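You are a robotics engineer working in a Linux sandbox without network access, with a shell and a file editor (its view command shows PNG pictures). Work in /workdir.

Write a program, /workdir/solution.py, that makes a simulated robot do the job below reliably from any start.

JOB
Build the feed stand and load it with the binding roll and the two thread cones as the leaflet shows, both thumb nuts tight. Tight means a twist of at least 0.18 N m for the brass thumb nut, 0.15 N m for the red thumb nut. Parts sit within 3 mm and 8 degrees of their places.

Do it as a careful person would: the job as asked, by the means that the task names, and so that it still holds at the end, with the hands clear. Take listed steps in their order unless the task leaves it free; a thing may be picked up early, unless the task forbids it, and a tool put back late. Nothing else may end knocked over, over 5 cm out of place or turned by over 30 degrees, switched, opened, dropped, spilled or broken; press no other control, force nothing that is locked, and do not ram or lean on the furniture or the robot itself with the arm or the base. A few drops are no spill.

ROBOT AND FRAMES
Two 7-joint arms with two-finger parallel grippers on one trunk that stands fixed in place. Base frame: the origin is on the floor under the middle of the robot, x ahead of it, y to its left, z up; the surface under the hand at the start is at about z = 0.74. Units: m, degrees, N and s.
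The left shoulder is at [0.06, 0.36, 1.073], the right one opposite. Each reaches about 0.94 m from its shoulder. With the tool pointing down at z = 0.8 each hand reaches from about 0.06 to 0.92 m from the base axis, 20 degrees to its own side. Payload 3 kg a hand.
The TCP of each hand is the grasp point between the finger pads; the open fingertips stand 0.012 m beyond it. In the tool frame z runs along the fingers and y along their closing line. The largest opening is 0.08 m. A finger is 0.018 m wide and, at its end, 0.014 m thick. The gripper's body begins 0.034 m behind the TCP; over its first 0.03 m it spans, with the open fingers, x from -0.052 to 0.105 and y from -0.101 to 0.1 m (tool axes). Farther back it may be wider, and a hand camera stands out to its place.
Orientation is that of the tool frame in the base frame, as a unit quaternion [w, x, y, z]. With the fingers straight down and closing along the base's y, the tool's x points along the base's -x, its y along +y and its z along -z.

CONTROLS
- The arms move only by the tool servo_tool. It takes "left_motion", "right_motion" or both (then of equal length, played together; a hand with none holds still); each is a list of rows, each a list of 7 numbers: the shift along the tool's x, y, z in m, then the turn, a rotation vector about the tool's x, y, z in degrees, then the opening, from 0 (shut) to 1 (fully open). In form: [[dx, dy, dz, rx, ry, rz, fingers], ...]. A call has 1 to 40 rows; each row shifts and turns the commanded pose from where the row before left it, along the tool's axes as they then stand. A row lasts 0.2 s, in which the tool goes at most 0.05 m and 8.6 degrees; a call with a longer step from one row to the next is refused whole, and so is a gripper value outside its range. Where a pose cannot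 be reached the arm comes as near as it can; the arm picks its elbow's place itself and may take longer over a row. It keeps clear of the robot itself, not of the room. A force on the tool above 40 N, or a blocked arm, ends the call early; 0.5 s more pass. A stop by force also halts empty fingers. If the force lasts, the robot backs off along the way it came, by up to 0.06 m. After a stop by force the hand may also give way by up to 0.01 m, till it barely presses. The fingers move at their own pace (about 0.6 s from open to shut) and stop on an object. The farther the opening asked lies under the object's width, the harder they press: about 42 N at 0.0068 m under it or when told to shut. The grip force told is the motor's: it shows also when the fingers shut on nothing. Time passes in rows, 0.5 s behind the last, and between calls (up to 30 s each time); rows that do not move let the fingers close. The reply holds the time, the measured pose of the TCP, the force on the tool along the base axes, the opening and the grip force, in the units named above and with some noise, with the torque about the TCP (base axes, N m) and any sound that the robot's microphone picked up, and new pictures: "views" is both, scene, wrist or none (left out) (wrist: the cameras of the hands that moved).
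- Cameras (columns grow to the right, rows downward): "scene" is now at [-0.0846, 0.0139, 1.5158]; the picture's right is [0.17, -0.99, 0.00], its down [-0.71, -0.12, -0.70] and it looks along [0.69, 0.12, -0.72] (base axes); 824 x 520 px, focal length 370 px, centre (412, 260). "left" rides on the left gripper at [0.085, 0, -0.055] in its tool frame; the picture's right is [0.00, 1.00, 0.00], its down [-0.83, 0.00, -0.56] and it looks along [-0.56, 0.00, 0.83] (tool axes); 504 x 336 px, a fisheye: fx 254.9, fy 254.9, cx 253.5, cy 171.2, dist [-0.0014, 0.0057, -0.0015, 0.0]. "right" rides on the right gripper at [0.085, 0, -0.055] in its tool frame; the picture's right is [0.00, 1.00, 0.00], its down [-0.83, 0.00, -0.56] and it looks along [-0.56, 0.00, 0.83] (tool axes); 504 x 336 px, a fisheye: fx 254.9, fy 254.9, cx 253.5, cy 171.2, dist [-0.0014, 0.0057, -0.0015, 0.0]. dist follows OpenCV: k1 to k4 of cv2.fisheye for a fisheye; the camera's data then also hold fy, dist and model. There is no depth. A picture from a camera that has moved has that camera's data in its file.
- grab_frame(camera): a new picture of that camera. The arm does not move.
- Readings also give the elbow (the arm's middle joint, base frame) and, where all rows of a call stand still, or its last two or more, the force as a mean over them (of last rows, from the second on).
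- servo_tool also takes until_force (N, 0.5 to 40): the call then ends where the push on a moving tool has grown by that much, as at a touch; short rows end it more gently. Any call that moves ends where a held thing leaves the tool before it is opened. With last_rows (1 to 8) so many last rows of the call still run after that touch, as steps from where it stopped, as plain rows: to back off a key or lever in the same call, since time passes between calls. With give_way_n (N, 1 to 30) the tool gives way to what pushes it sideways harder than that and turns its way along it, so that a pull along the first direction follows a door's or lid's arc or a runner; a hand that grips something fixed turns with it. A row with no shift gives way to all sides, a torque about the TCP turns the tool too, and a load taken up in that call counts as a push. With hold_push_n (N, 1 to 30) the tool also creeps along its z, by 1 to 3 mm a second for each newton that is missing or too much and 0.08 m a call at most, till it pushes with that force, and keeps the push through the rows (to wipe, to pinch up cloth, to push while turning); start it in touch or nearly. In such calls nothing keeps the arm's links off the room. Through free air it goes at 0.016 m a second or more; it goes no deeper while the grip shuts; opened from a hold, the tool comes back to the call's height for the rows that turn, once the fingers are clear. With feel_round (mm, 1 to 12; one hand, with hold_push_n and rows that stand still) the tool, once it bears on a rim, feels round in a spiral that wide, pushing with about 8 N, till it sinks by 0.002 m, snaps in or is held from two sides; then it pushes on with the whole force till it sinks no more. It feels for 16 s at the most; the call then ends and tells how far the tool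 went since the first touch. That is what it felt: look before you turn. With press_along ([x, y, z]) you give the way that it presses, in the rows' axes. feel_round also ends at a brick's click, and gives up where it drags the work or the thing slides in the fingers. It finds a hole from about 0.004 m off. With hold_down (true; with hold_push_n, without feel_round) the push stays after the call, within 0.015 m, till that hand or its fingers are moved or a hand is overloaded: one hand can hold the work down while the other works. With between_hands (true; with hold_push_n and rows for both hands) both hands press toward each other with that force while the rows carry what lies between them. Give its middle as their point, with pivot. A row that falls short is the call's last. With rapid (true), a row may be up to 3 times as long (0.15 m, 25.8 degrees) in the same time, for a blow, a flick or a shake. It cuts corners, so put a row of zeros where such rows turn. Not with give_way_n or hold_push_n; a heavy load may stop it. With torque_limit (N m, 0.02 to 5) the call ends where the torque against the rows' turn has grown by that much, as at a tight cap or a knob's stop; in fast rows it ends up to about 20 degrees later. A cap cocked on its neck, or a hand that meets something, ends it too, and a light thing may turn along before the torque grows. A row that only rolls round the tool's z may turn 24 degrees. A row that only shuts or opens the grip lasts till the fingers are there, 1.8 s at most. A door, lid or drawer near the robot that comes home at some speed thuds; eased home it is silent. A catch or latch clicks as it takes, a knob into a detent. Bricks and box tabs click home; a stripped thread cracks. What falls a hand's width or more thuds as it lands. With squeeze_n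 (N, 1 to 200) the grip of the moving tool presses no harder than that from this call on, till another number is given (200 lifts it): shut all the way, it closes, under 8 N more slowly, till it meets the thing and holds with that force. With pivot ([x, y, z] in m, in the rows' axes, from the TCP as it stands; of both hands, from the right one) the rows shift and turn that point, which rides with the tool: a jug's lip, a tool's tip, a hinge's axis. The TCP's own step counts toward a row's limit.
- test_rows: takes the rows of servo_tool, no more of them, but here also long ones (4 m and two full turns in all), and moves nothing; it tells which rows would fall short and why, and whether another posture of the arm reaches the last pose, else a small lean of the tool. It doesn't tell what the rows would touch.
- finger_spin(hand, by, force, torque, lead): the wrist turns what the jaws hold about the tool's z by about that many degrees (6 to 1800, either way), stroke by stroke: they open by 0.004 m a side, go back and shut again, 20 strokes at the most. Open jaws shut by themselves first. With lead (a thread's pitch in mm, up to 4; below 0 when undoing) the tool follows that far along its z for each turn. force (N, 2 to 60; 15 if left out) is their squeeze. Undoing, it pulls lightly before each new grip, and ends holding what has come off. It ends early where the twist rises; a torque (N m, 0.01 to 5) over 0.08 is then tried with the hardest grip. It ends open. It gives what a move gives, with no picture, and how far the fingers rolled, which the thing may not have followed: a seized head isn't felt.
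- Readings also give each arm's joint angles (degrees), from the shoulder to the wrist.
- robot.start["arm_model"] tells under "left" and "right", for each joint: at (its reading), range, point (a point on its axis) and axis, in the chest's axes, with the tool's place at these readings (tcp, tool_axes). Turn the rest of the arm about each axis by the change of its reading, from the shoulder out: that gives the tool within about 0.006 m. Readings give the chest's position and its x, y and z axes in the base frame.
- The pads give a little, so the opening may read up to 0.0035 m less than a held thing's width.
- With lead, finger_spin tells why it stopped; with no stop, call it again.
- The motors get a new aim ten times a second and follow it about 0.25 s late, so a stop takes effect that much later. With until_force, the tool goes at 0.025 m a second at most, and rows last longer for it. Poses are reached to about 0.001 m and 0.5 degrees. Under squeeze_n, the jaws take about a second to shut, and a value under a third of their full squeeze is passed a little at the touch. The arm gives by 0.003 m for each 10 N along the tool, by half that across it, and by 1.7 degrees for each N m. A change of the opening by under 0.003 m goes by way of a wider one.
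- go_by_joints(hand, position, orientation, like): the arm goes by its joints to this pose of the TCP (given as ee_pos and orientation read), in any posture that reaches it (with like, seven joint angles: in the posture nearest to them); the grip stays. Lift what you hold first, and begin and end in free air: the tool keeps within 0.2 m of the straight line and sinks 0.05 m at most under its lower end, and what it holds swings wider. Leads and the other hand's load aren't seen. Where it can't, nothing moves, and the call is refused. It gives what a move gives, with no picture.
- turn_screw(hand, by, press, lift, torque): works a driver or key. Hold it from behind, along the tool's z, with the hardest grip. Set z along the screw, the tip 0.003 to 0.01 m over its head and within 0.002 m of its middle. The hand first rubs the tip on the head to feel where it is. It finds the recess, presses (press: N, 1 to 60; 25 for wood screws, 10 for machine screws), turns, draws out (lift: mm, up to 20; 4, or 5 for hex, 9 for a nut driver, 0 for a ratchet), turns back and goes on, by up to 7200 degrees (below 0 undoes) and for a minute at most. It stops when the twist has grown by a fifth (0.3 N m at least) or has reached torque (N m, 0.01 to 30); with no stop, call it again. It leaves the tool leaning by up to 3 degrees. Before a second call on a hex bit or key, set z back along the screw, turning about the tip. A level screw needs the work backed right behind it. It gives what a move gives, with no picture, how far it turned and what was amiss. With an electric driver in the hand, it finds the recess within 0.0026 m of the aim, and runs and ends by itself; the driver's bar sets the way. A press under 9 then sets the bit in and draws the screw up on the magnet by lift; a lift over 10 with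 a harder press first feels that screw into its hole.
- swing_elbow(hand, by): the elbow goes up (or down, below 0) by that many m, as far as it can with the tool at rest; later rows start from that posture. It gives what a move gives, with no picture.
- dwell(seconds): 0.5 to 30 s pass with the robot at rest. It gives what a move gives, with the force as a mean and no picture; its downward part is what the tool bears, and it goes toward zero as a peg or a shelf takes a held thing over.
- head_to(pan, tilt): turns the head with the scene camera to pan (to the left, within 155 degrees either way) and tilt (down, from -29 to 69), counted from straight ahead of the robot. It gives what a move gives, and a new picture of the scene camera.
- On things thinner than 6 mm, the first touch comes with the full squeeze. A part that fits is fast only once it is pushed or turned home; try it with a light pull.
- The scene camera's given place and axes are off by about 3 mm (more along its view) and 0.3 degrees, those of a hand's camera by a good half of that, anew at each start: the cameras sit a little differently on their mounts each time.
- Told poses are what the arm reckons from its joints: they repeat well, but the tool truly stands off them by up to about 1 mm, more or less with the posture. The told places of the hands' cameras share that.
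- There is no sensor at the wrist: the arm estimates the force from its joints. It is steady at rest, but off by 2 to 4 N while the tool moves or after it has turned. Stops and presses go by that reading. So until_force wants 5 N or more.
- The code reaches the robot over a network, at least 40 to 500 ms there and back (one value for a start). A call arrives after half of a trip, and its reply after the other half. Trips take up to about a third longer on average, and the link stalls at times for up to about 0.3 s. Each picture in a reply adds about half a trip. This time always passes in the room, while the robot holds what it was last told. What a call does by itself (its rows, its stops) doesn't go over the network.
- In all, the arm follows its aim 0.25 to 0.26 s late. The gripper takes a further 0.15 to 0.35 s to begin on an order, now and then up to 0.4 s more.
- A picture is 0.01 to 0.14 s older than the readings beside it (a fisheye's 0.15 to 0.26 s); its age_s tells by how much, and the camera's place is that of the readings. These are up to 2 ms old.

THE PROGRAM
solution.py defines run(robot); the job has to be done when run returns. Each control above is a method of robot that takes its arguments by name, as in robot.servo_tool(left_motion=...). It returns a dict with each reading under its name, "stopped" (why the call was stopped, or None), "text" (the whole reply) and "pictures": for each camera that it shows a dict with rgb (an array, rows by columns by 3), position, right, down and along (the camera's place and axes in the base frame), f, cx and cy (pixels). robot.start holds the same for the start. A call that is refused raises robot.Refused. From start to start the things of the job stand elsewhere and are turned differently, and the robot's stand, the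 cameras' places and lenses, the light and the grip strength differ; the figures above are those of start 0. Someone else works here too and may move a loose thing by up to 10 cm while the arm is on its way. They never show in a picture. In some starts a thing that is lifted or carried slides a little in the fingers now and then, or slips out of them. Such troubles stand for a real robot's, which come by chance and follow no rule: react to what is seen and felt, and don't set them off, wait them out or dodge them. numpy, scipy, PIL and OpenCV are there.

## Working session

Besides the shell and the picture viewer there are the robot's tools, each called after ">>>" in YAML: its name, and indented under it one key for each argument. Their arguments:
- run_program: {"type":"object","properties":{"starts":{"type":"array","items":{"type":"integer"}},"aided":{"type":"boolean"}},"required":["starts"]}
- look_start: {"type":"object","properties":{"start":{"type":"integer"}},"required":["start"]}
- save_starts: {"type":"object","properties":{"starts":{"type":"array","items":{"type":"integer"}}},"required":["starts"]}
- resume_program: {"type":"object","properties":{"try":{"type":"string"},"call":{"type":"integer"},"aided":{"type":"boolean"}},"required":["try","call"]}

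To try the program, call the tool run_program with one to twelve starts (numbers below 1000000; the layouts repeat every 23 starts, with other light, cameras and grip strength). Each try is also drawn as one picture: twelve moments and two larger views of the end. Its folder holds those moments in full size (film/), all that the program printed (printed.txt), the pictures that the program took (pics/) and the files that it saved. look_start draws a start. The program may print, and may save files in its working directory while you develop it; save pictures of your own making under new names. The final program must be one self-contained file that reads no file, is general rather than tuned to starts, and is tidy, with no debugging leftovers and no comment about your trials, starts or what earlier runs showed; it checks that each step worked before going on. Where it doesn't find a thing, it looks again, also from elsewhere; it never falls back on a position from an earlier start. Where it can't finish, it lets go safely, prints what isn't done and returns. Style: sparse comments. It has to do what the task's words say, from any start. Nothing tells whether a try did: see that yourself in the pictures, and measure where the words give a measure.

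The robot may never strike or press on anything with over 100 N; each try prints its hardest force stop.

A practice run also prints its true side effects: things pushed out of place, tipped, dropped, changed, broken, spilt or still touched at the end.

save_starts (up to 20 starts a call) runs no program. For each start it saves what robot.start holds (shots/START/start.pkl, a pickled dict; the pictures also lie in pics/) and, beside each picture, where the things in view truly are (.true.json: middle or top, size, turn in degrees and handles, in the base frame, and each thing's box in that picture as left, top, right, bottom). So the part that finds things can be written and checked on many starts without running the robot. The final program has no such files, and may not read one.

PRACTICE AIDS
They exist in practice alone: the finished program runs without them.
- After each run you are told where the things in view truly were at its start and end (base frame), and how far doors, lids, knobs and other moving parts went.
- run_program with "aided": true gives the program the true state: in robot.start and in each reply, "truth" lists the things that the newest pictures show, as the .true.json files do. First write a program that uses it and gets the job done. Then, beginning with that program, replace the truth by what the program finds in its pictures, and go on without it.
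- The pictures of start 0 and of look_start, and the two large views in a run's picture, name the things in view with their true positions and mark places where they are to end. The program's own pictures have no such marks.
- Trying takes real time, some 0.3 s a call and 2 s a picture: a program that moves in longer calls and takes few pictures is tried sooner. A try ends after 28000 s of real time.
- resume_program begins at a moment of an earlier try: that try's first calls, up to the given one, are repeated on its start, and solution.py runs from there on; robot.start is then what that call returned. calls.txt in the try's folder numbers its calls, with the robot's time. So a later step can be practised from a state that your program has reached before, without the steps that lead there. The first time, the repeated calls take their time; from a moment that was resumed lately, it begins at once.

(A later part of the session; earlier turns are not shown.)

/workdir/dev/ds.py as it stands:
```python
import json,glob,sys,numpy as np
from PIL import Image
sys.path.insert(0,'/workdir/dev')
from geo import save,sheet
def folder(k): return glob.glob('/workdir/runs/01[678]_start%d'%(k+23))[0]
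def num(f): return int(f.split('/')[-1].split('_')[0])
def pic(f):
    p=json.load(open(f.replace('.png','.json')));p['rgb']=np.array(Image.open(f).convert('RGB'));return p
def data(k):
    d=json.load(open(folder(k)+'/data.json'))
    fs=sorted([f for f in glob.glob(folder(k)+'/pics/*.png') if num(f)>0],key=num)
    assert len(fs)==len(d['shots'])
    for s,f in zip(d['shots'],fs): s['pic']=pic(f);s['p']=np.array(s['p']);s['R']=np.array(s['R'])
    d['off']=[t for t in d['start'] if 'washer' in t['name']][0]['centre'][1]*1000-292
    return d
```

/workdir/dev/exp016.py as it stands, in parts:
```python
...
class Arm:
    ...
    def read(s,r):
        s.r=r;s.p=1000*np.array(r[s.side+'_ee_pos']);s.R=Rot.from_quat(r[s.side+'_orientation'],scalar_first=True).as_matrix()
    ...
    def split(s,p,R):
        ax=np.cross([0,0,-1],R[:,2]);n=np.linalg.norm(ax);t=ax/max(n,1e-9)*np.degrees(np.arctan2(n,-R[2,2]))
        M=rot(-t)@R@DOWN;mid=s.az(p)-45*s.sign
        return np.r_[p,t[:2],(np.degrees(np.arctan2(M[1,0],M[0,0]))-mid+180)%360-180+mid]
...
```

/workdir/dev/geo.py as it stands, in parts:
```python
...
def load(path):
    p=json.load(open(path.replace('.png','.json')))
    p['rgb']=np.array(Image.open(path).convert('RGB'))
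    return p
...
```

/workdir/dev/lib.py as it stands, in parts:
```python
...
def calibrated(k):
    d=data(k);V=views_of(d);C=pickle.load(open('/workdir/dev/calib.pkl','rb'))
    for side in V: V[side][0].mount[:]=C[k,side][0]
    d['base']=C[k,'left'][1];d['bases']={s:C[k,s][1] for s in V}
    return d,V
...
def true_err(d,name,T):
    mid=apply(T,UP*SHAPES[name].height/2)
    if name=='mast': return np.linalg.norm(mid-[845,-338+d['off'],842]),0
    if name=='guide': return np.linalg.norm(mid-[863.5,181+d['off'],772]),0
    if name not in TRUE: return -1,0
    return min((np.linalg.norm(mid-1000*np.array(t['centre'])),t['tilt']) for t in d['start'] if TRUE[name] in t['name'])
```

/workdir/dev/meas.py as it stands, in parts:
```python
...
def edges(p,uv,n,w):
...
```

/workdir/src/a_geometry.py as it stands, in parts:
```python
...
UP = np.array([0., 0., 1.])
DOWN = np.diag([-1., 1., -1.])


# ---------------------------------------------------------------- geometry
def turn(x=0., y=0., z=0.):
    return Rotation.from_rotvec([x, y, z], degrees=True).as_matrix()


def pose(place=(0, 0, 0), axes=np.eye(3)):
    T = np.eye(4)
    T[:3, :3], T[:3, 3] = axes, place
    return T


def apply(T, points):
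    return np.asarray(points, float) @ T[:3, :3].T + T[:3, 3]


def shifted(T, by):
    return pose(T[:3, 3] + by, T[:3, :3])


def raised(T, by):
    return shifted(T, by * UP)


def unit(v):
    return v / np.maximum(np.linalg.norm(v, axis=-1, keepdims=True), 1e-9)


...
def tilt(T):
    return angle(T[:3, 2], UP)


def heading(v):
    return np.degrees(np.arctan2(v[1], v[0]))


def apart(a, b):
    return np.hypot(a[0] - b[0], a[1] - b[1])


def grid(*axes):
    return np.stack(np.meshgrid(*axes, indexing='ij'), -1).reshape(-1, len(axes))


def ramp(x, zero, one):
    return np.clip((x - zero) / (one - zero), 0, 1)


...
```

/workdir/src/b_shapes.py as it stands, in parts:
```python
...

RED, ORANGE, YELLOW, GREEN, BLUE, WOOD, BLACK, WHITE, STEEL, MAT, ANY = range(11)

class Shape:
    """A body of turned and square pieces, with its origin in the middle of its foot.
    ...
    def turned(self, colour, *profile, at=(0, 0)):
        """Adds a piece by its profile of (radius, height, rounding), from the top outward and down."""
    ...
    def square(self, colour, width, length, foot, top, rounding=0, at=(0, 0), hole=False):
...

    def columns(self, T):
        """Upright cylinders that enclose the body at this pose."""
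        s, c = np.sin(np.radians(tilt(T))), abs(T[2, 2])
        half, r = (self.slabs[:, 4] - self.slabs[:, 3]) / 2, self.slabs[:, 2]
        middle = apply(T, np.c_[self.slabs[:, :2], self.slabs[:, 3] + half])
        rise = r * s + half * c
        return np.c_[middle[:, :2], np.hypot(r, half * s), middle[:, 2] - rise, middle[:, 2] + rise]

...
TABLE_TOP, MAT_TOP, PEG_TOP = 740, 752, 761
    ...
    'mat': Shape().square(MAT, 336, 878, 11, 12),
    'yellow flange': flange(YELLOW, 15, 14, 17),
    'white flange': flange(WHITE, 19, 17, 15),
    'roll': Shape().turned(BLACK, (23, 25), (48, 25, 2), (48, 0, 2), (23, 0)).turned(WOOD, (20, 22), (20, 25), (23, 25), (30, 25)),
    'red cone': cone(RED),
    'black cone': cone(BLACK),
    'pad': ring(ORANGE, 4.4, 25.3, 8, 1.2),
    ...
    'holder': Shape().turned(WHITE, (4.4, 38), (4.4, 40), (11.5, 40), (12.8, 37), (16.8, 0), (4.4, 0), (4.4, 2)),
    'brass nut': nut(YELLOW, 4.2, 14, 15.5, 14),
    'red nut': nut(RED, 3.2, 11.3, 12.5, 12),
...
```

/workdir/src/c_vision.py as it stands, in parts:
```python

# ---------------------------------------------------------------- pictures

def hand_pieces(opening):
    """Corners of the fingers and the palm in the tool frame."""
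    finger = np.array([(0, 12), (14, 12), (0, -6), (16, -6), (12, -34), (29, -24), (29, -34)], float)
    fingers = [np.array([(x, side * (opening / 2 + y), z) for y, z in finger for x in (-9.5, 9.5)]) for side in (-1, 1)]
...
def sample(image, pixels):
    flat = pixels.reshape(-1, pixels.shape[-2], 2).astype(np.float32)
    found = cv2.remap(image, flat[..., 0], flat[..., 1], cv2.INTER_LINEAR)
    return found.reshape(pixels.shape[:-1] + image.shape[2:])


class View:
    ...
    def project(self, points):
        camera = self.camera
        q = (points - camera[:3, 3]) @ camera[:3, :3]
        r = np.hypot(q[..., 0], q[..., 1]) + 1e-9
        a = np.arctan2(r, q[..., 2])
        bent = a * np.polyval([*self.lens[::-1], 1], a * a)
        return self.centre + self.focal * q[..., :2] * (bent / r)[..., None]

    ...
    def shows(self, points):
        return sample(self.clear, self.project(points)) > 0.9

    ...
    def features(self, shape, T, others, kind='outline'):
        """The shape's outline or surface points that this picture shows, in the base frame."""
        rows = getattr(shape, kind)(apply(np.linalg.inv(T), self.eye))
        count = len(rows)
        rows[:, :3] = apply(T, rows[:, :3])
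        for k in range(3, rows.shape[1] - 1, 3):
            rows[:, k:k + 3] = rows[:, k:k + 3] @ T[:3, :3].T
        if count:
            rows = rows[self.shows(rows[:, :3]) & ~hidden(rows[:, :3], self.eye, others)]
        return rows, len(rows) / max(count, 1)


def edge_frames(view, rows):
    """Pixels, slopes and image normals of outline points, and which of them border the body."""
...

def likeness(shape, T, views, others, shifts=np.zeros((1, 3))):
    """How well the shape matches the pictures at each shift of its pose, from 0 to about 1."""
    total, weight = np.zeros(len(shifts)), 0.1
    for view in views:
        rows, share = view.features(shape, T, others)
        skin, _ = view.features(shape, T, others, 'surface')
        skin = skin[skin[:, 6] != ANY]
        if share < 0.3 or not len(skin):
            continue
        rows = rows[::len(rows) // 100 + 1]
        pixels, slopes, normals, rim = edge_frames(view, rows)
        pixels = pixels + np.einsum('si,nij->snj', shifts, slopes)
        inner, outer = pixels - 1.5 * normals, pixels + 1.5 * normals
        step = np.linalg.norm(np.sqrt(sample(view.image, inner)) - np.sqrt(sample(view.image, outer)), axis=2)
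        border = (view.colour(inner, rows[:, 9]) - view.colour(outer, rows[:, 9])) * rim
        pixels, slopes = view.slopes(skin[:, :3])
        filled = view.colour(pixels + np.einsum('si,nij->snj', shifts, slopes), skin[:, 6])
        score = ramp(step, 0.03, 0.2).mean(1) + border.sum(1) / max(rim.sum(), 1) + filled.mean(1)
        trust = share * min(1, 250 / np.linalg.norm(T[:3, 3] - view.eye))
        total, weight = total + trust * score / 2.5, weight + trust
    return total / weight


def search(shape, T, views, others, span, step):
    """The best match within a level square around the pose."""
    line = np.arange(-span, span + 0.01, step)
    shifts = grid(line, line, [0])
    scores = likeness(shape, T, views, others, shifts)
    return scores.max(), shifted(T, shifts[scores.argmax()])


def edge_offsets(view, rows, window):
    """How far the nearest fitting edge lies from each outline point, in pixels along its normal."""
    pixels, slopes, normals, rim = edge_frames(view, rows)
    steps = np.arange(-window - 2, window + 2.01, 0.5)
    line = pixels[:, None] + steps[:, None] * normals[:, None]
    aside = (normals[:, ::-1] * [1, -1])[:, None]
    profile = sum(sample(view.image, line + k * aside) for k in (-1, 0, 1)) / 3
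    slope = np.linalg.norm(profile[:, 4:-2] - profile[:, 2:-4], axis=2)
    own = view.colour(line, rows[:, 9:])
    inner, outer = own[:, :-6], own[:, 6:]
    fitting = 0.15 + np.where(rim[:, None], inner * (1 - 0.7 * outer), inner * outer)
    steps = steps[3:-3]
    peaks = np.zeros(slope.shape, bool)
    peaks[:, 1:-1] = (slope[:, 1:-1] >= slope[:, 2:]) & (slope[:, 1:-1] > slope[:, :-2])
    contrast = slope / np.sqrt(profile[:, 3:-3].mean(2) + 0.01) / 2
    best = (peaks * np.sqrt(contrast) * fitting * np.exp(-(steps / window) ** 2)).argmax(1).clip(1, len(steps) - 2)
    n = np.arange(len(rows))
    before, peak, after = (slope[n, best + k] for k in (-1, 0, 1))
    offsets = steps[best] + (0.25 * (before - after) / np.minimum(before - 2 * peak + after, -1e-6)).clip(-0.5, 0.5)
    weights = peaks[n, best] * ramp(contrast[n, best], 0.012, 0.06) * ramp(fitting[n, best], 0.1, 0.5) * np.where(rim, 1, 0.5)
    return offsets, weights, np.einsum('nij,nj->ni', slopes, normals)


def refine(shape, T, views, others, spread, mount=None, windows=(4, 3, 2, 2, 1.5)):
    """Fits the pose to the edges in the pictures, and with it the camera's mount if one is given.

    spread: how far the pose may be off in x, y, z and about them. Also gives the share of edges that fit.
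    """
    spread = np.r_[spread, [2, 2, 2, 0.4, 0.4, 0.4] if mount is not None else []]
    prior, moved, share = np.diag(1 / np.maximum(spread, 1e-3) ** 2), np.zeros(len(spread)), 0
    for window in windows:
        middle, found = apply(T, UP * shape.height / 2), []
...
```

```bash
cd /workdir; python - <<'E'
s=open('src/b_shapes.py').read()
a=s.index('    def columns(self')
s=s[:a]+'''    def __add__(self, other):
        both = Shape()
        for name in ('edges', 'skin', 'slabs'):
            setattr(both, name, np.vstack([getattr(self, name), getattr(other, name)]))
        both.walls, both.round = self.walls + other.walls, self.round and other.round
        return both

    def columns(self, T):
        """Upright cylinders that enclose the body at this pose."""
        s, c = np.sin(np.radians(tilt(T))), abs(T[2, 2])
        half, r = (self.slabs[:, 4] - self.slabs[:, 3]) / 2, self.slabs[:, 2]
        middle = apply(T, np.c_[self.slabs[:, :2], self.slabs[:, 3] + half])
        rise = r * s + half * c
        return np.c_[middle[:, :2], np.hypot(r, half * s), middle[:, 2] - rise, middle[:, 2] + rise]

    def distance(self, points):
        x, y, r, foot, top = self.slabs.T
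        beside = np.hypot(points[:, :1] - x, points[:, 1:2] - y) - r
        beyond = np.maximum(points[:, 2:] - top, foot - points[:, 2:])
        return np.hypot(np.maximum(beside, 0), np.maximum(beyond, 0)).min(1)

    @property
    def cores(self):
        return self.slabs * [1, 1, 0.85, 1, 1] - [0, 0, 0.5, 0, 0.5]

    @property
    def height(self):
        return self.edges[:, 2].max()

    @property
    def radius(self):
        return np.hypot(*self.edges[:, :2].T).max()

    @property
    def taper(self):
        return max([np.degrees(np.arcsin(n[1])) for _, a, b, n, _ in self.walls if a[1] - b[1] > 30], default=0)

    def rested(self, place, axes, level):
        """The pose with its middle over a place and its lowest point on a level."""
        T = pose(np.r_[place[:2], 0] - axes[:, 2] * self.height / 2, axes)
        return raised(T, level - apply(T, self.edges[:, :3])[:, 2].min())


def ring(colour, hole, radius, height, rounding):
    return Shape().turned(colour, (hole, height - 2), (hole, height), (radius, height, rounding), (radius, 0, rounding),
                          (hole, 0), (hole, 2))


def nut(colour, hole, flat, radius, height):
    bevel = radius - flat
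    return Shape().turned(colour, (hole, height - 2), (hole, height), (flat, height), (radius, height - bevel),
                          (radius, bevel), (flat, 0), (hole, 0), (hole, 2))


def flange(colour, hub, flat, height):
    return Shape().turned(colour, (4.4, height - 2), (4.4, height), (flat, height), (hub, height - hub + flat), (hub, 3),
                          (60, 3, 0.6), (60, 0, 0.6), (4.4, 0))


def cone(colour):
    return (Shape().turned(colour, (12, 84), (14.5, 84), (17.5, 80), (26, 8), (22, 3))
            .turned(ANY, (10, 88), (10, 90), (12, 90), (12.5, 84)).turned(ANY, (22, 3), (22, 0), (19, 0), (19, 2)))


def guide():
    shape = Shape().square(BLACK, 20, 20, 0, 22, 0.8).turned(BLACK, (3.3, 20), (3.3, 22), (10, 22))
    for eye in ((-64, -49), (-64, 49)):
        shape.turned(WHITE, (2.5, 12), (2.5, 14), (6, 14), (6, 11), (2.5, 11), at=eye)
        shape.slabs = np.vstack([shape.slabs] + [[*np.multiply(eye, k), 2, 11, 14] for k in np.arange(0.2, 0.9, 0.09)])
    return shape


def base():
    shape = Shape().square(BLUE, 149.8, 340.1, 0, 12.1, 3)
    for at, radius, bright, top in ((SPINDLE, 4, 70, 86.1), (ROLLER_PIN, 3.05, 45.5, 47)):
        shape.turned(ANY, (0, top), (radius, top, 1.2), (radius, bright), (0, bright), at=at)
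        shape.turned(BLUE, (radius, bright - 2), (radius, 12), at=at)
    for at in SOCKETS:
        shape.turned(BLUE, (3.95, 28), (3.95, 29.6, 0.3), (11.75, 29.6, 0.75), (11.75, 12), at=at)
    shape.square(BLUE, 24.25, 24.25, 12, 42, 0.35, MAST_SOCKET)
    return shape.square(BLUE, 12.9, 12.9, 12, 42, 0.3, MAST_SOCKET, hole=True)


SPINDLE, ROLLER_PIN, MAST_SOCKET = (-0.1, 100), (-56.2, 29.9), (45.85, -71.35)
SOCKETS = [(-18.4, -22.5), (-18.4, -120.65)]

SHAPES = {
    'base': base(),
    'mat': Shape().square(MAT, 336, 878, 11, 12),
    'peg': Shape().turned(WOOD, (0, 0), (7.5, 0), (7.5, -9), (0, -9)),
    'cup': Shape().turned(WOOD, (4.3, 14), (4.3, 16), (10.3, 16), (10.3, 0), (0, 0)),
    'block': Shape().square(WOOD, 26, 26, 0, 28),
    'yellow flange': flange(YELLOW, 15, 14, 17),
    'white flange': flange(WHITE, 19, 17, 15),
    'roll': (Shape().turned(BLACK, (23, 25), (48, 25, 2), (48, 0, 2), (23, 0))
             .turned(WOOD, (20, 22), (20, 25), (23, 25), (30, 25))),
    'red cone': cone(RED),
    'black cone': cone(BLACK),
    'pad': ring(ORANGE, 4.4, 25.3, 8, 1.2),
    'washer': ring(RED, 4.4, 25, 4, 0.8),
    'plate': Shape().turned(BLACK, (4.4, 1), (4.4, 3), (28, 3), (28, 8), (30, 8, 0.5), (30, 0, 0.8), (4.4, 0)),
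    'roller': Shape().turned(GREEN, (3.4, 28), (3.4, 30), (11, 30, 0.5), (11, 28, 0.5), (8, 28), (8, 2),
                             (11, 2, 0.5), (11, 0, 0.5), (3.4, 0)),
    'holder': Shape().turned(WHITE, (4.4, 38), (4.4, 40), (11.5, 40), (12.8, 37), (16.8, 0), (4.4, 0), (4.4, 2)),
    'brass nut': nut(YELLOW, 4.2, 14, 15.5, 14),
    'red nut': nut(RED, 3.2, 11.3, 12.5, 12),
    'guide': guide(),
    'mast': Shape().square(ANY, 12, 12, 0, 168, 0.5).turned(ANY, (0, 180.5), (3, 180.5, 1), (3, 168)),
    'pin': Shape().turned(ANY, (0, 84), (4, 84, 1.2), (4, 0, 1.2), (0, 0)),
    'spring': ring(ANY, 5.5, 8, 16, 0.8),
}
'''
s=s.replace("WHITE, STEEL, MAT","WHITE, GREY, MAT")
open('src/b_shapes.py','w').write(s)

s=open('src/c_vision.py').read()
s=s.replace("# ---------------------------------------------------------------- pictures\n","# ---------------------------------------------------------------- pictures\n\nTABLE_TOP, MAT_TOP = 740, 752\n\n")
a=s.index('def likeness');b=s.index('def edge_offsets')
s=s[:a]+'''def likeness(shape, T, views, others, shifts=np.zeros((1, 3))):
    """How well the shape matches the pictures at each shift of its pose, from 0 to about 1."""
    total, weight = np.zeros(len(shifts)), 0.1
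    for view in views:
        rows, share = view.features(shape, T, others)
        if share < 0.2 or len(rows) < 8:
            continue
        rows = rows[::len(rows) // 100 + 1]
        pixels, slopes, normals, rim = edge_frames(view, rows)
        pixels = pixels + np.einsum('si,nij->snj', shifts, slopes)
        inner, outer = pixels - 1.5 * normals, pixels + 1.5 * normals
        step = np.linalg.norm(np.sqrt(sample(view.image, inner)) - np.sqrt(sample(view.image, outer)), axis=2)
        step = ramp(step, 0.03, 0.2)
        border = np.where(rows[:, 9] == ANY, 0.7 * step, view.colour(inner, rows[:, 9]) - view.colour(outer, rows[:, 9]))
        skin, _ = view.features(shape, T, others, 'surface')
        skin, filled = skin[skin[:, 6] != ANY], step
        if len(skin):
            pixels, slopes = view.slopes(skin[:, :3])
            filled = view.colour(pixels + np.einsum('si,nij->snj', shifts, slopes), skin[:, 6])
        score = step.mean(1) + (border * rim).sum(1) / max(rim.sum(), 1) + filled.mean(1)
        trust = share * min(1, 250 / np.linalg.norm(T[:3, 3] - view.eye))
        total, weight = total + trust * score / 2.5, weight + trust
    return total / weight


def search(shape, T, views, others, shifts):
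    scores = likeness(shape, T, views, others, shifts)
    return scores.max(), shifted(T, shifts[scores.argmax()])


'''+s[b:]
a=s.index('def refine')
s=s[:a]+'''def refine(shape, T, views, others, spread, about=None, mount=None, windows=(4, 3, 2, 2, 1.5)):
    """Fits the pose to the edges in the pictures, and with it the camera's mount if one is given.

    spread: how far the pose may be off along and round the axes of the frame `about`.
    Also gives the share of edges that fit.
    """
    about = pose(apply(T, UP * shape.height / 2)) if about is None else about
    spread = np.r_[spread, [1.5, 1.5, 2, 0.25, 0.25, 0.25] if mount is not None else []]
    prior, moved, share = np.diag(1 / np.maximum(spread, 1e-3) ** 2), np.zeros(len(spread)), 0
    for window in windows:
        found = []
        for view in views:
            rows, _ = view.features(shape, T, others)
            if len(rows) >= 8:
                offsets, weights, by_place = edge_offsets(view, rows, window)
                frames = [(about, 1)] + [(view.camera, -1)] * (mount is not None)
                found.append(np.column_stack([offsets, weights] + [
                    sign * by @ frame[:3, :3] for frame, sign in frames
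                    for by in (by_place, np.radians(np.cross(rows[:, :3] - frame[:3, 3], by_place)))]))
        if not found:
            return T, 0
        offsets, weights, by = np.split(np.vstack(found), [1, 2], axis=1)
        change = np.zeros(len(spread))
        for _ in range(6):
            misses = offsets - by @ change[:, None]
            trust = weights / (1 + (misses / (0.25 * window)) ** 2)
            change = np.linalg.solve(by.T @ (trust * by) + prior, (by.T @ (trust * offsets))[:, 0] - prior @ moved)
        share = np.mean((abs(misses) < 0.8) & (weights > 0.1))
        moved += change
        T = about @ pose(change[:3], turn(*change[3:6])) @ inverse(about) @ T
        about = shifted(about, about[:3, :3] @ change[:3])
        if mount is not None:
            mount[:] = mount @ pose(change[6:9], turn(*change[9:]))
    return T, share
'''
s=s.replace("np.linalg.inv(","inverse(")
open('src/c_vision.py','w').write(s)
s=open('src/a_geometry.py').read()
s=s.replace("def apply(T","inverse = np.linalg.inv\n\n\ndef apply(T").replace("def unit(v)",'''def spun(T, by):
    return T @ pose(axes=turn(z=by))


def unit(v)''')
s=s.replace("\n\ninverse = np.linalg.inv\n\n","\n").replace("DOWN = np.diag([-1., 1., -1.])\n","DOWN = np.diag([-1., 1., -1.])\ninverse = np.linalg.inv\n")
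open('src/a_geometry.py','w').write(s)
E
cat > src/d_bench.py <<'E'

# ---------------------------------------------------------------- the bench

KIT = ['yellow flange', 'white flange', 'roll', 'red cone', 'pad', 'pad', 'washer', 'plate', 'plate', 'mast', 'black cone',
       'roller', 'guide', 'holder', 'holder', 'brass nut', 'red nut', 'pin', 'pin', 'spring']
STANDS = {'pin': 'cup', 'mast': 'block', **dict.fromkeys(['washer', 'roller', 'spring', 'plate', 'pad', 'guide'], 'peg')}

# What to look for: colour, radius and height of a blob.
CUES = {
    'yellow flange': [(YELLOW, 60, 5)], 'white flange': [(WHITE, 60, 5)], 'roll': [(BLACK, 48, 15)],
    'red cone': [(RED, 24, 15), (RED, 20, 45)], 'black cone': [(BLACK, 24, 15), (BLACK, 20, 45)],
    'pad': [(ORANGE, 25, 12)], 'washer': [(RED, 25, 8)], 'plate': [(BLACK, 30, 10)], 'roller': [(GREEN, 10, 18)],
    'guide': [(BLACK, 11, 18)], 'holder': [(WHITE, 14, 28), (WHITE, 14, 10)], 'brass nut': [(YELLOW, 15, 7)],
    'red nut': [(RED, 12, 6)], 'spring': [(WHITE, 8, 22), (GREY, 8, 12)],
    'pin': [(WOOD, 10, 12), (GREY, 6, 4)], 'mast': [(WOOD, 13, 22), (GREY, 8, 6)],
}

# The furniture, from the middle of the mat's foot.
MAT_HALF, BASE_HALF = np.array([168, 439]), np.array([75, 170])
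TABLE_FRONT, TABLE_BACK, TABLE_HALF = -195, 380, 507
LEAFLET_FOOT, LEAFLET_LEAN, LEAFLET_HALF, LEAFLET_TOP = 181, 0.56, 214, 266
WALL, DOOR_FRAME = 560, (-145, 510)


class Thing:
    def __init__(self, name, T=None):
        self.name, self.shape, self.T = name, SHAPES[name], T
        self.standing, self.seated = name in STANDS, False

    @property
    def look(self):
        return self.shape + SHAPES[STANDS[self.name]] if self.standing else self.shape

    @property
    def middle(self):
        return apply(self.T, UP * self.shape.height / 2)

    @property
    def fair(self):
        """The least likeness at which it counts as seen."""
        return 0.36 if self.name in ('pin', 'mast', 'spring') else 0.5


def box_distance(points, T, low, high):
    q = apply(inverse(T), points)
    return np.linalg.norm(np.maximum(np.maximum(low - q, q - high), 0), axis=-1)


def first(pair):
    return pair[0]


def nearest(views, place, count):
    showing = [view for view in views if view.shows(np.array([place]))[0]]
    return sorted(showing, key=lambda view: np.linalg.norm(view.eye - place))[:count]


class Bench:
    """What is known of the table and the things on it."""

    def __init__(self):
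        self.base, self.mat = Thing('base'), None
        self.parts, self.stands = [Thing(name) for name in KIT], []

    def things(self, *but):
        return [t for t in [self.base] + self.parts + self.stands if t.T is not None and t not in but]

    def screens(self, *but):
        """Cylinders that hide what is behind them."""
        return np.vstack([np.zeros((0, 5))] + [t.shape.columns(t.T) for t in self.things(*but)])

    def move_base(self, T):
        change = T @ inverse(self.base.T)
        for thing in [self.base] + [part for part in self.parts if part.seated]:
            thing.T = change @ thing.T

    def inside_mat(self, place):
        """How far a place lies inside the mat's edge, and the way out there."""
        q = apply(inverse(self.mat), place)[:2]
        k = np.argmin(MAT_HALF - abs(q))
        return MAT_HALF[k] - abs(q[k]), self.mat[:3, k] * np.sign(q[k])

    def on_base(self, points, margin=0):
        return (abs(apply(inverse(self.base.T), points)[..., :2]) < BASE_HALF + margin).all(-1)

    def ground_distance(self, points):
        return np.minimum.reduce([
            box_distance(points, self.mat, [TABLE_FRONT, -TABLE_HALF, -60], [TABLE_BACK, TABLE_HALF, 0]),
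            box_distance(points, self.mat, [*-MAT_HALF, 0], [*MAT_HALF, MAT_TOP - TABLE_TOP]),
            box_distance(points, self.base.T, [*-BASE_HALF, 0], [*BASE_HALF, 12])])

    def wall_distance(self, points):
        x, y, z = np.moveaxis(apply(inverse(self.mat), points), -1, 0)
        before = (LEAFLET_FOOT + LEAFLET_LEAN * z - x) / np.hypot(1, LEAFLET_LEAN)
        leaflet = np.linalg.norm(np.maximum([before, abs(y + 4) - LEAFLET_HALF, z - LEAFLET_TOP], 0), axis=0)
        return np.minimum.reduce([leaflet, WALL - y, np.hypot(*np.maximum([x - DOOR_FRAME[0], DOOR_FRAME[1] - y], 0))])

    def room(self, beads, things):
        """How far each set of spheres (x, y, z, radius) keeps from these things, up to 40."""
        flat = beads.reshape(-1, 4)
        gaps = np.full(len(flat), 40.)
        for thing in things:
            shape = thing.look
            near = np.flatnonzero((flat[:, 2] - flat[:, 3] < shape.columns(thing.T)[:, 4].max() + 40)
                                  & (apart(flat.T, thing.middle) < np.hypot(shape.radius, shape.height / 2) + flat[:, 3] + 40))
            if len(near):
                gaps[near] = np.minimum(gaps[near], shape.distance(apply(inverse(thing.T), flat[near, :3])) - flat[near, 3])
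        return gaps.reshape(beads.shape[:-1]).min(-1)

    def open_ground(self, view):
        """The pixels that look at the table, with no known part in the way."""
        camera = inverse(self.mat) @ view.camera
        eye, rays = camera[:3, 3], view.rays() @ camera[:3, :3].T
        x, y, _ = np.moveaxis(eye - rays * eye[2] / np.minimum(rays[..., 2:], -1e-3), -1, 0)
        ground = (x > TABLE_FRONT) & (x < TABLE_BACK) & (abs(y) < TABLE_HALF)
        facing = np.array([1, 0, -LEAFLET_LEAN])
        _, y, z = np.moveaxis(eye + rays * (LEAFLET_FOOT - eye @ facing) / np.maximum(rays @ facing, 1e-3)[..., None], -1, 0)
        ground &= (abs(y + 4) > LEAFLET_HALF + 4) | (z < -5)
        free = view.clear * cv2.resize(ground.astype(np.float32), view.clear.shape[::-1])
        for thing in self.things(self.base):
            if thing.name != 'guide':
                outline = cv2.convexHull(view.project(apply(thing.T, thing.look.edges[:, :3])).astype(np.int32))
                cv2.fillConvexPoly(free, outline, 0)
                cv2.polylines(free, [outline], True, 0, 3)
        return free

    def hints(self, thing, views, count):
        """The places where the pictures agree best on an unexplained blob of the thing's colour."""
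        xs, ys = np.arange(TABLE_FRONT, 280, 2.5), np.arange(-TABLE_HALF, TABLE_HALF, 2.5)
        grounds = [self.open_ground(view) for view in views]
        for colour, radius, height in CUES[thing.name]:
            spots = apply(self.mat, grid(xs, ys, [height + MAT_TOP - TABLE_TOP])).reshape(len(xs), len(ys), 3)
            total, weight = 0, 0.3
            for view, ground in zip(views, grounds):
                pixels = view.project(spots)
                trust = sample(ground, pixels) * np.minimum(1, 300 / np.linalg.norm(spots - view.eye, axis=2)) ** 2
                total, weight = total + trust * view.colour(pixels, colour), weight + trust
            seen, possible = total / weight, self.wall_distance(spots) > radius / 2
            if thing.standing:
                inside = box_distance(spots, self.mat, [*(12 - MAT_HALF), 0], [*(MAT_HALF - 12), 100]) == 0
                possible &= inside & ~self.on_base(spots, 20)
                seen *= possible
            elif colour == WOOD:
                continue
            seen = cv2.GaussianBlur(seen, (0, 0), radius / 5) - 0.7 * cv2.GaussianBlur(seen, (0, 0), radius / 1.5)
            for x, y, r, _, _ in self.screens():
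                possible &= apart(spots.T, (x, y)).T > r + 2
            for _ in range(count):
                place = spots[np.unravel_index(np.where(possible, seen, -1).argmax(), seen.shape)]
                possible &= apart(spots.T, place).T > 1.3 * radius + 8
                yield place

    def attitudes(self, thing, place):
        """Ways in which a thing may rest at a place, each with its levels: the usual ones, then the rare ones."""
        shape = thing.shape
        headings = [heading(self.mat[:3, 0]) + a for a in ([0] if shape.round else [0, -10, 10])]
        depth, out = self.inside_mat(place)
        levels = [TABLE_TOP] * int(depth < 10) + [MAT_TOP] * int(depth > -15) + [MAT_TOP + 12] * int(self.on_base(place, 15))
        usual, rare = [(turn(z=a), levels) for a in headings], []
        if thing.standing:
            return [usual]
        if abs(depth) < shape.radius + shape.height / 3:
            leans = (10,) if shape.radius > 40 else (12, 25, 45)
            usual += [(turn(*np.cross(UP, out) * a), [TABLE_TOP, TABLE_TOP + 3]) for a in leans]
        if shape.height > 0.8 * shape.radius:
            rare += [(turn(z=a) @ turn(y=90 + shape.taper), levels) for a in range(0, 360, 12 if shape.height > 60 else 30)]
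        if not shape.round:
            rare += [(turn(z=a), levels) for a in range(20, 350, 10)]
        return [usual, rare + [(turn(z=a) @ turn(x=180), levels) for a in headings]]

    def match(self, thing, place, views, attitudes):
        """The best of these attitudes near a place: its likeness and pose."""
        shape, others, views = thing.look, self.screens(thing), nearest(views, place, 6)
        line, tried = np.arange(-4, 5) * np.clip(shape.radius / 6, 2.5, 4), []
        for axes, levels in attitudes:
            shifts = grid(line, line, np.subtract(levels, levels[0]))
            tried.append(search(shape, shape.rested(place, axes, levels[0]), views, others, shifts))
        found = []
        for _, T in sorted(tried, key=first, reverse=True)[:3]:
            _, T = search(shape, T, views, others, grid(line, line, [0]))
            lean = 6 if 1 < tilt(T) < 60 else 0.3
            T, _ = refine(shape, T, views, others, [4, 4, 1 + lean / 3, lean, lean, 8], windows=(4, 3, 2, 2))
            core = np.array([[*apply(T, UP * shape.height / 2), 2]])
            found.append((likeness(shape, T, views, others)[0] * (self.room(core, self.things(thing)) > 0), T))
        return max(found, key=first)

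    def find(self, thing, views):
        """Searches the pictures for a thing, first in its stand if it has one."""
        thing.T = None
        for thing.standing in [True, False] if thing.standing else [False]:
            found, sure = [(0, None)], thing.fair + 0.22
            for place in self.hints(thing, views, 4):
                for attitudes in self.attitudes(thing, place):
                    found.append(self.match(thing, place, views, attitudes))
                    if found[-1][0] > sure and thing.name != 'holder':
                        break
                if max(found, key=first)[0] > sure:
                    break
            score, T = max(found, key=first)
            if score > thing.fair:
                thing.T = T
                return score
        thing.standing = thing.name in STANDS
        return 0
E
cd dev; sed -i 's/STEEL/GREY/g' t5.py; cat > t10.py <<'E'
from lib import *
import time
out={}
for k in map(int,sys.argv[1:]):
    d,V=calibrated(k);b=Bench();b.base.T=d['base'];b.mat=pose([715.5,59.5+d['off'],740])
    views=V['left'][:5]+V['right'][:5]
    for t in b.parts:
        t0=time.time();f=b.find(t,views)
        out.setdefault(t.name,[]).append((k,f,true_err(d,t.name,t.T) if f else (999,0),tilt(t.T) if f else 0,t.standing,time.time()-t0))
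    pickle.dump((b.base.T,b.mat,[(t.T,t.standing) for t in b.parts]),open('/workdir/dev/found%d.pkl'%k,'wb'))
pickle.dump(out,open('/tmp/det%s.pkl'%sys.argv[1],'wb'))
E
cat > t10s.py <<'E'
import pickle,glob,numpy as np
O={}
for f in glob.glob('/tmp/det*.pkl'):
    for n,l in pickle.load(open(f,'rb')).items(): O.setdefault(n,[]).extend(l)
for n,L in O.items():
    bad=['%d:%.2f e%d t%d/%d'%(k,f,e[0],t,e[1]) for k,f,e,t,st,_ in L if e[0]>4.5 or abs(t-e[1])>5]
    b=[x[1] for x in L]
    print('%-13s %.2f..%.2f med %.2f st %d %.1fs'%(n,min(b),max(b),np.median(b),sum(x[4] for x in L),np.mean([x[5] for x in L])),bad)
E
export OMP_NUM_THREADS=1 OPENBLAS_NUM_THREADS=1; (python t10.py $(seq 0 2 22) & python t10.py $(seq 1 2 22); wait); python t10s.py
```

```text
yellow flange 0.83..0.89 med 0.87 st 0 0.4s []
white flange  0.79..0.90 med 0.85 st 0 0.4s []
roll          0.90..0.96 med 0.93 st 0 0.3s []
red cone      0.79..1.02 med 0.97 st 0 1.3s ['20:0.79 e2 t5/0']
pad           0.95..1.04 med 1.00 st 46 0.3s []
washer        1.07..1.12 med 1.11 st 23 0.3s []
plate         0.68..0.81 med 0.77 st 46 0.4s []
mast          0.75..0.87 med 0.83 st 23 0.5s []
black cone    0.82..0.96 med 0.94 st 0 0.7s []
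roller        0.81..0.88 med 0.84 st 23 0.3s []
guide         0.85..0.95 med 0.90 st 23 0.6s ['10:0.86 e4 t0/0']
holder        0.70..0.98 med 0.80 st 0 1.2s []
brass nut     0.81..1.00 med 0.92 st 0 0.4s ['3:0.92 e-1 t39/0', '17:0.81 e-1 t9/0', '19:0.83 e-1 t40/0', '2:1.00 e-1 t49/0']
red nut       0.81..1.05 med 0.98 st 0 0.4s ['5:1.04 e-1 t38/0', '15:0.99 e-1 t21/0', '6:1.02 e-1 t35/0']
pin           0.82..0.92 med 0.88 st 46 0.4s []
spring        0.44..0.80 med 0.52 st 21 1.1s ['1:0.49 e230 t0/0', '3:0.55 e322 t0/0', '5:0.49 e226 t0/0', '9:0.63 e281 t0/0', '11:0.48 e324 t0/0', '13:0.62 e248 t0/0', '15:0.73 e302 t7/0', '19:0.49 e340 t0/0', '21:0.65 e209 t0/0', '2:0.51 e231 t0/0', '4:0.63 e267 t0/0', '8:0.48 e336 t0/0', '10:0.48 e228 t0/0', '12:0.44 e216 t0/0', '14:0.47 e230 t0/0', '18:0.49 e232 t0/0', '20:0.52 e227 t0/0', '22:0.52 e305 t0/0']
```

```bash
cd /workdir; ls; ls src dev; wc -l src/*
```

```text
dev
pics
runs
shots
solution.py
src
start0
dev:
bundle.py
calib.pkl
col.py
ds.py
exp009.py
exp016.py
fing.pkl
found0.pkl
found1.pkl
found10.pkl
found11.pkl
found12.pkl
found13.pkl
found14.pkl
found15.pkl
found16.pkl
found17.pkl
found18.pkl
found19.pkl
found2.pkl
found20.pkl
found21.pkl
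found22.pkl
found3.pkl
found4.pkl
found5.pkl
found6.pkl
found7.pkl
found8.pkl
found9.pkl
geo.py
lib.py
m1.py
m2.py
m3.py
m4.py
m5.py
meas.py
motion.py
nut1.py
nut2.py
t1.py
t10.py
t10s.py
t11.py
t12.py
t13.py
t2.py
t3.py
t4.py
t5.py
t6.py
t7.py
t8.py
t9.py

src:
a_geometry.py
b_shapes.py
c_vision.py
d_bench.py
   87 src/a_geometry.py
  211 src/b_shapes.py
  223 src/c_vision.py
  204 src/d_bench.py
  725 total
```

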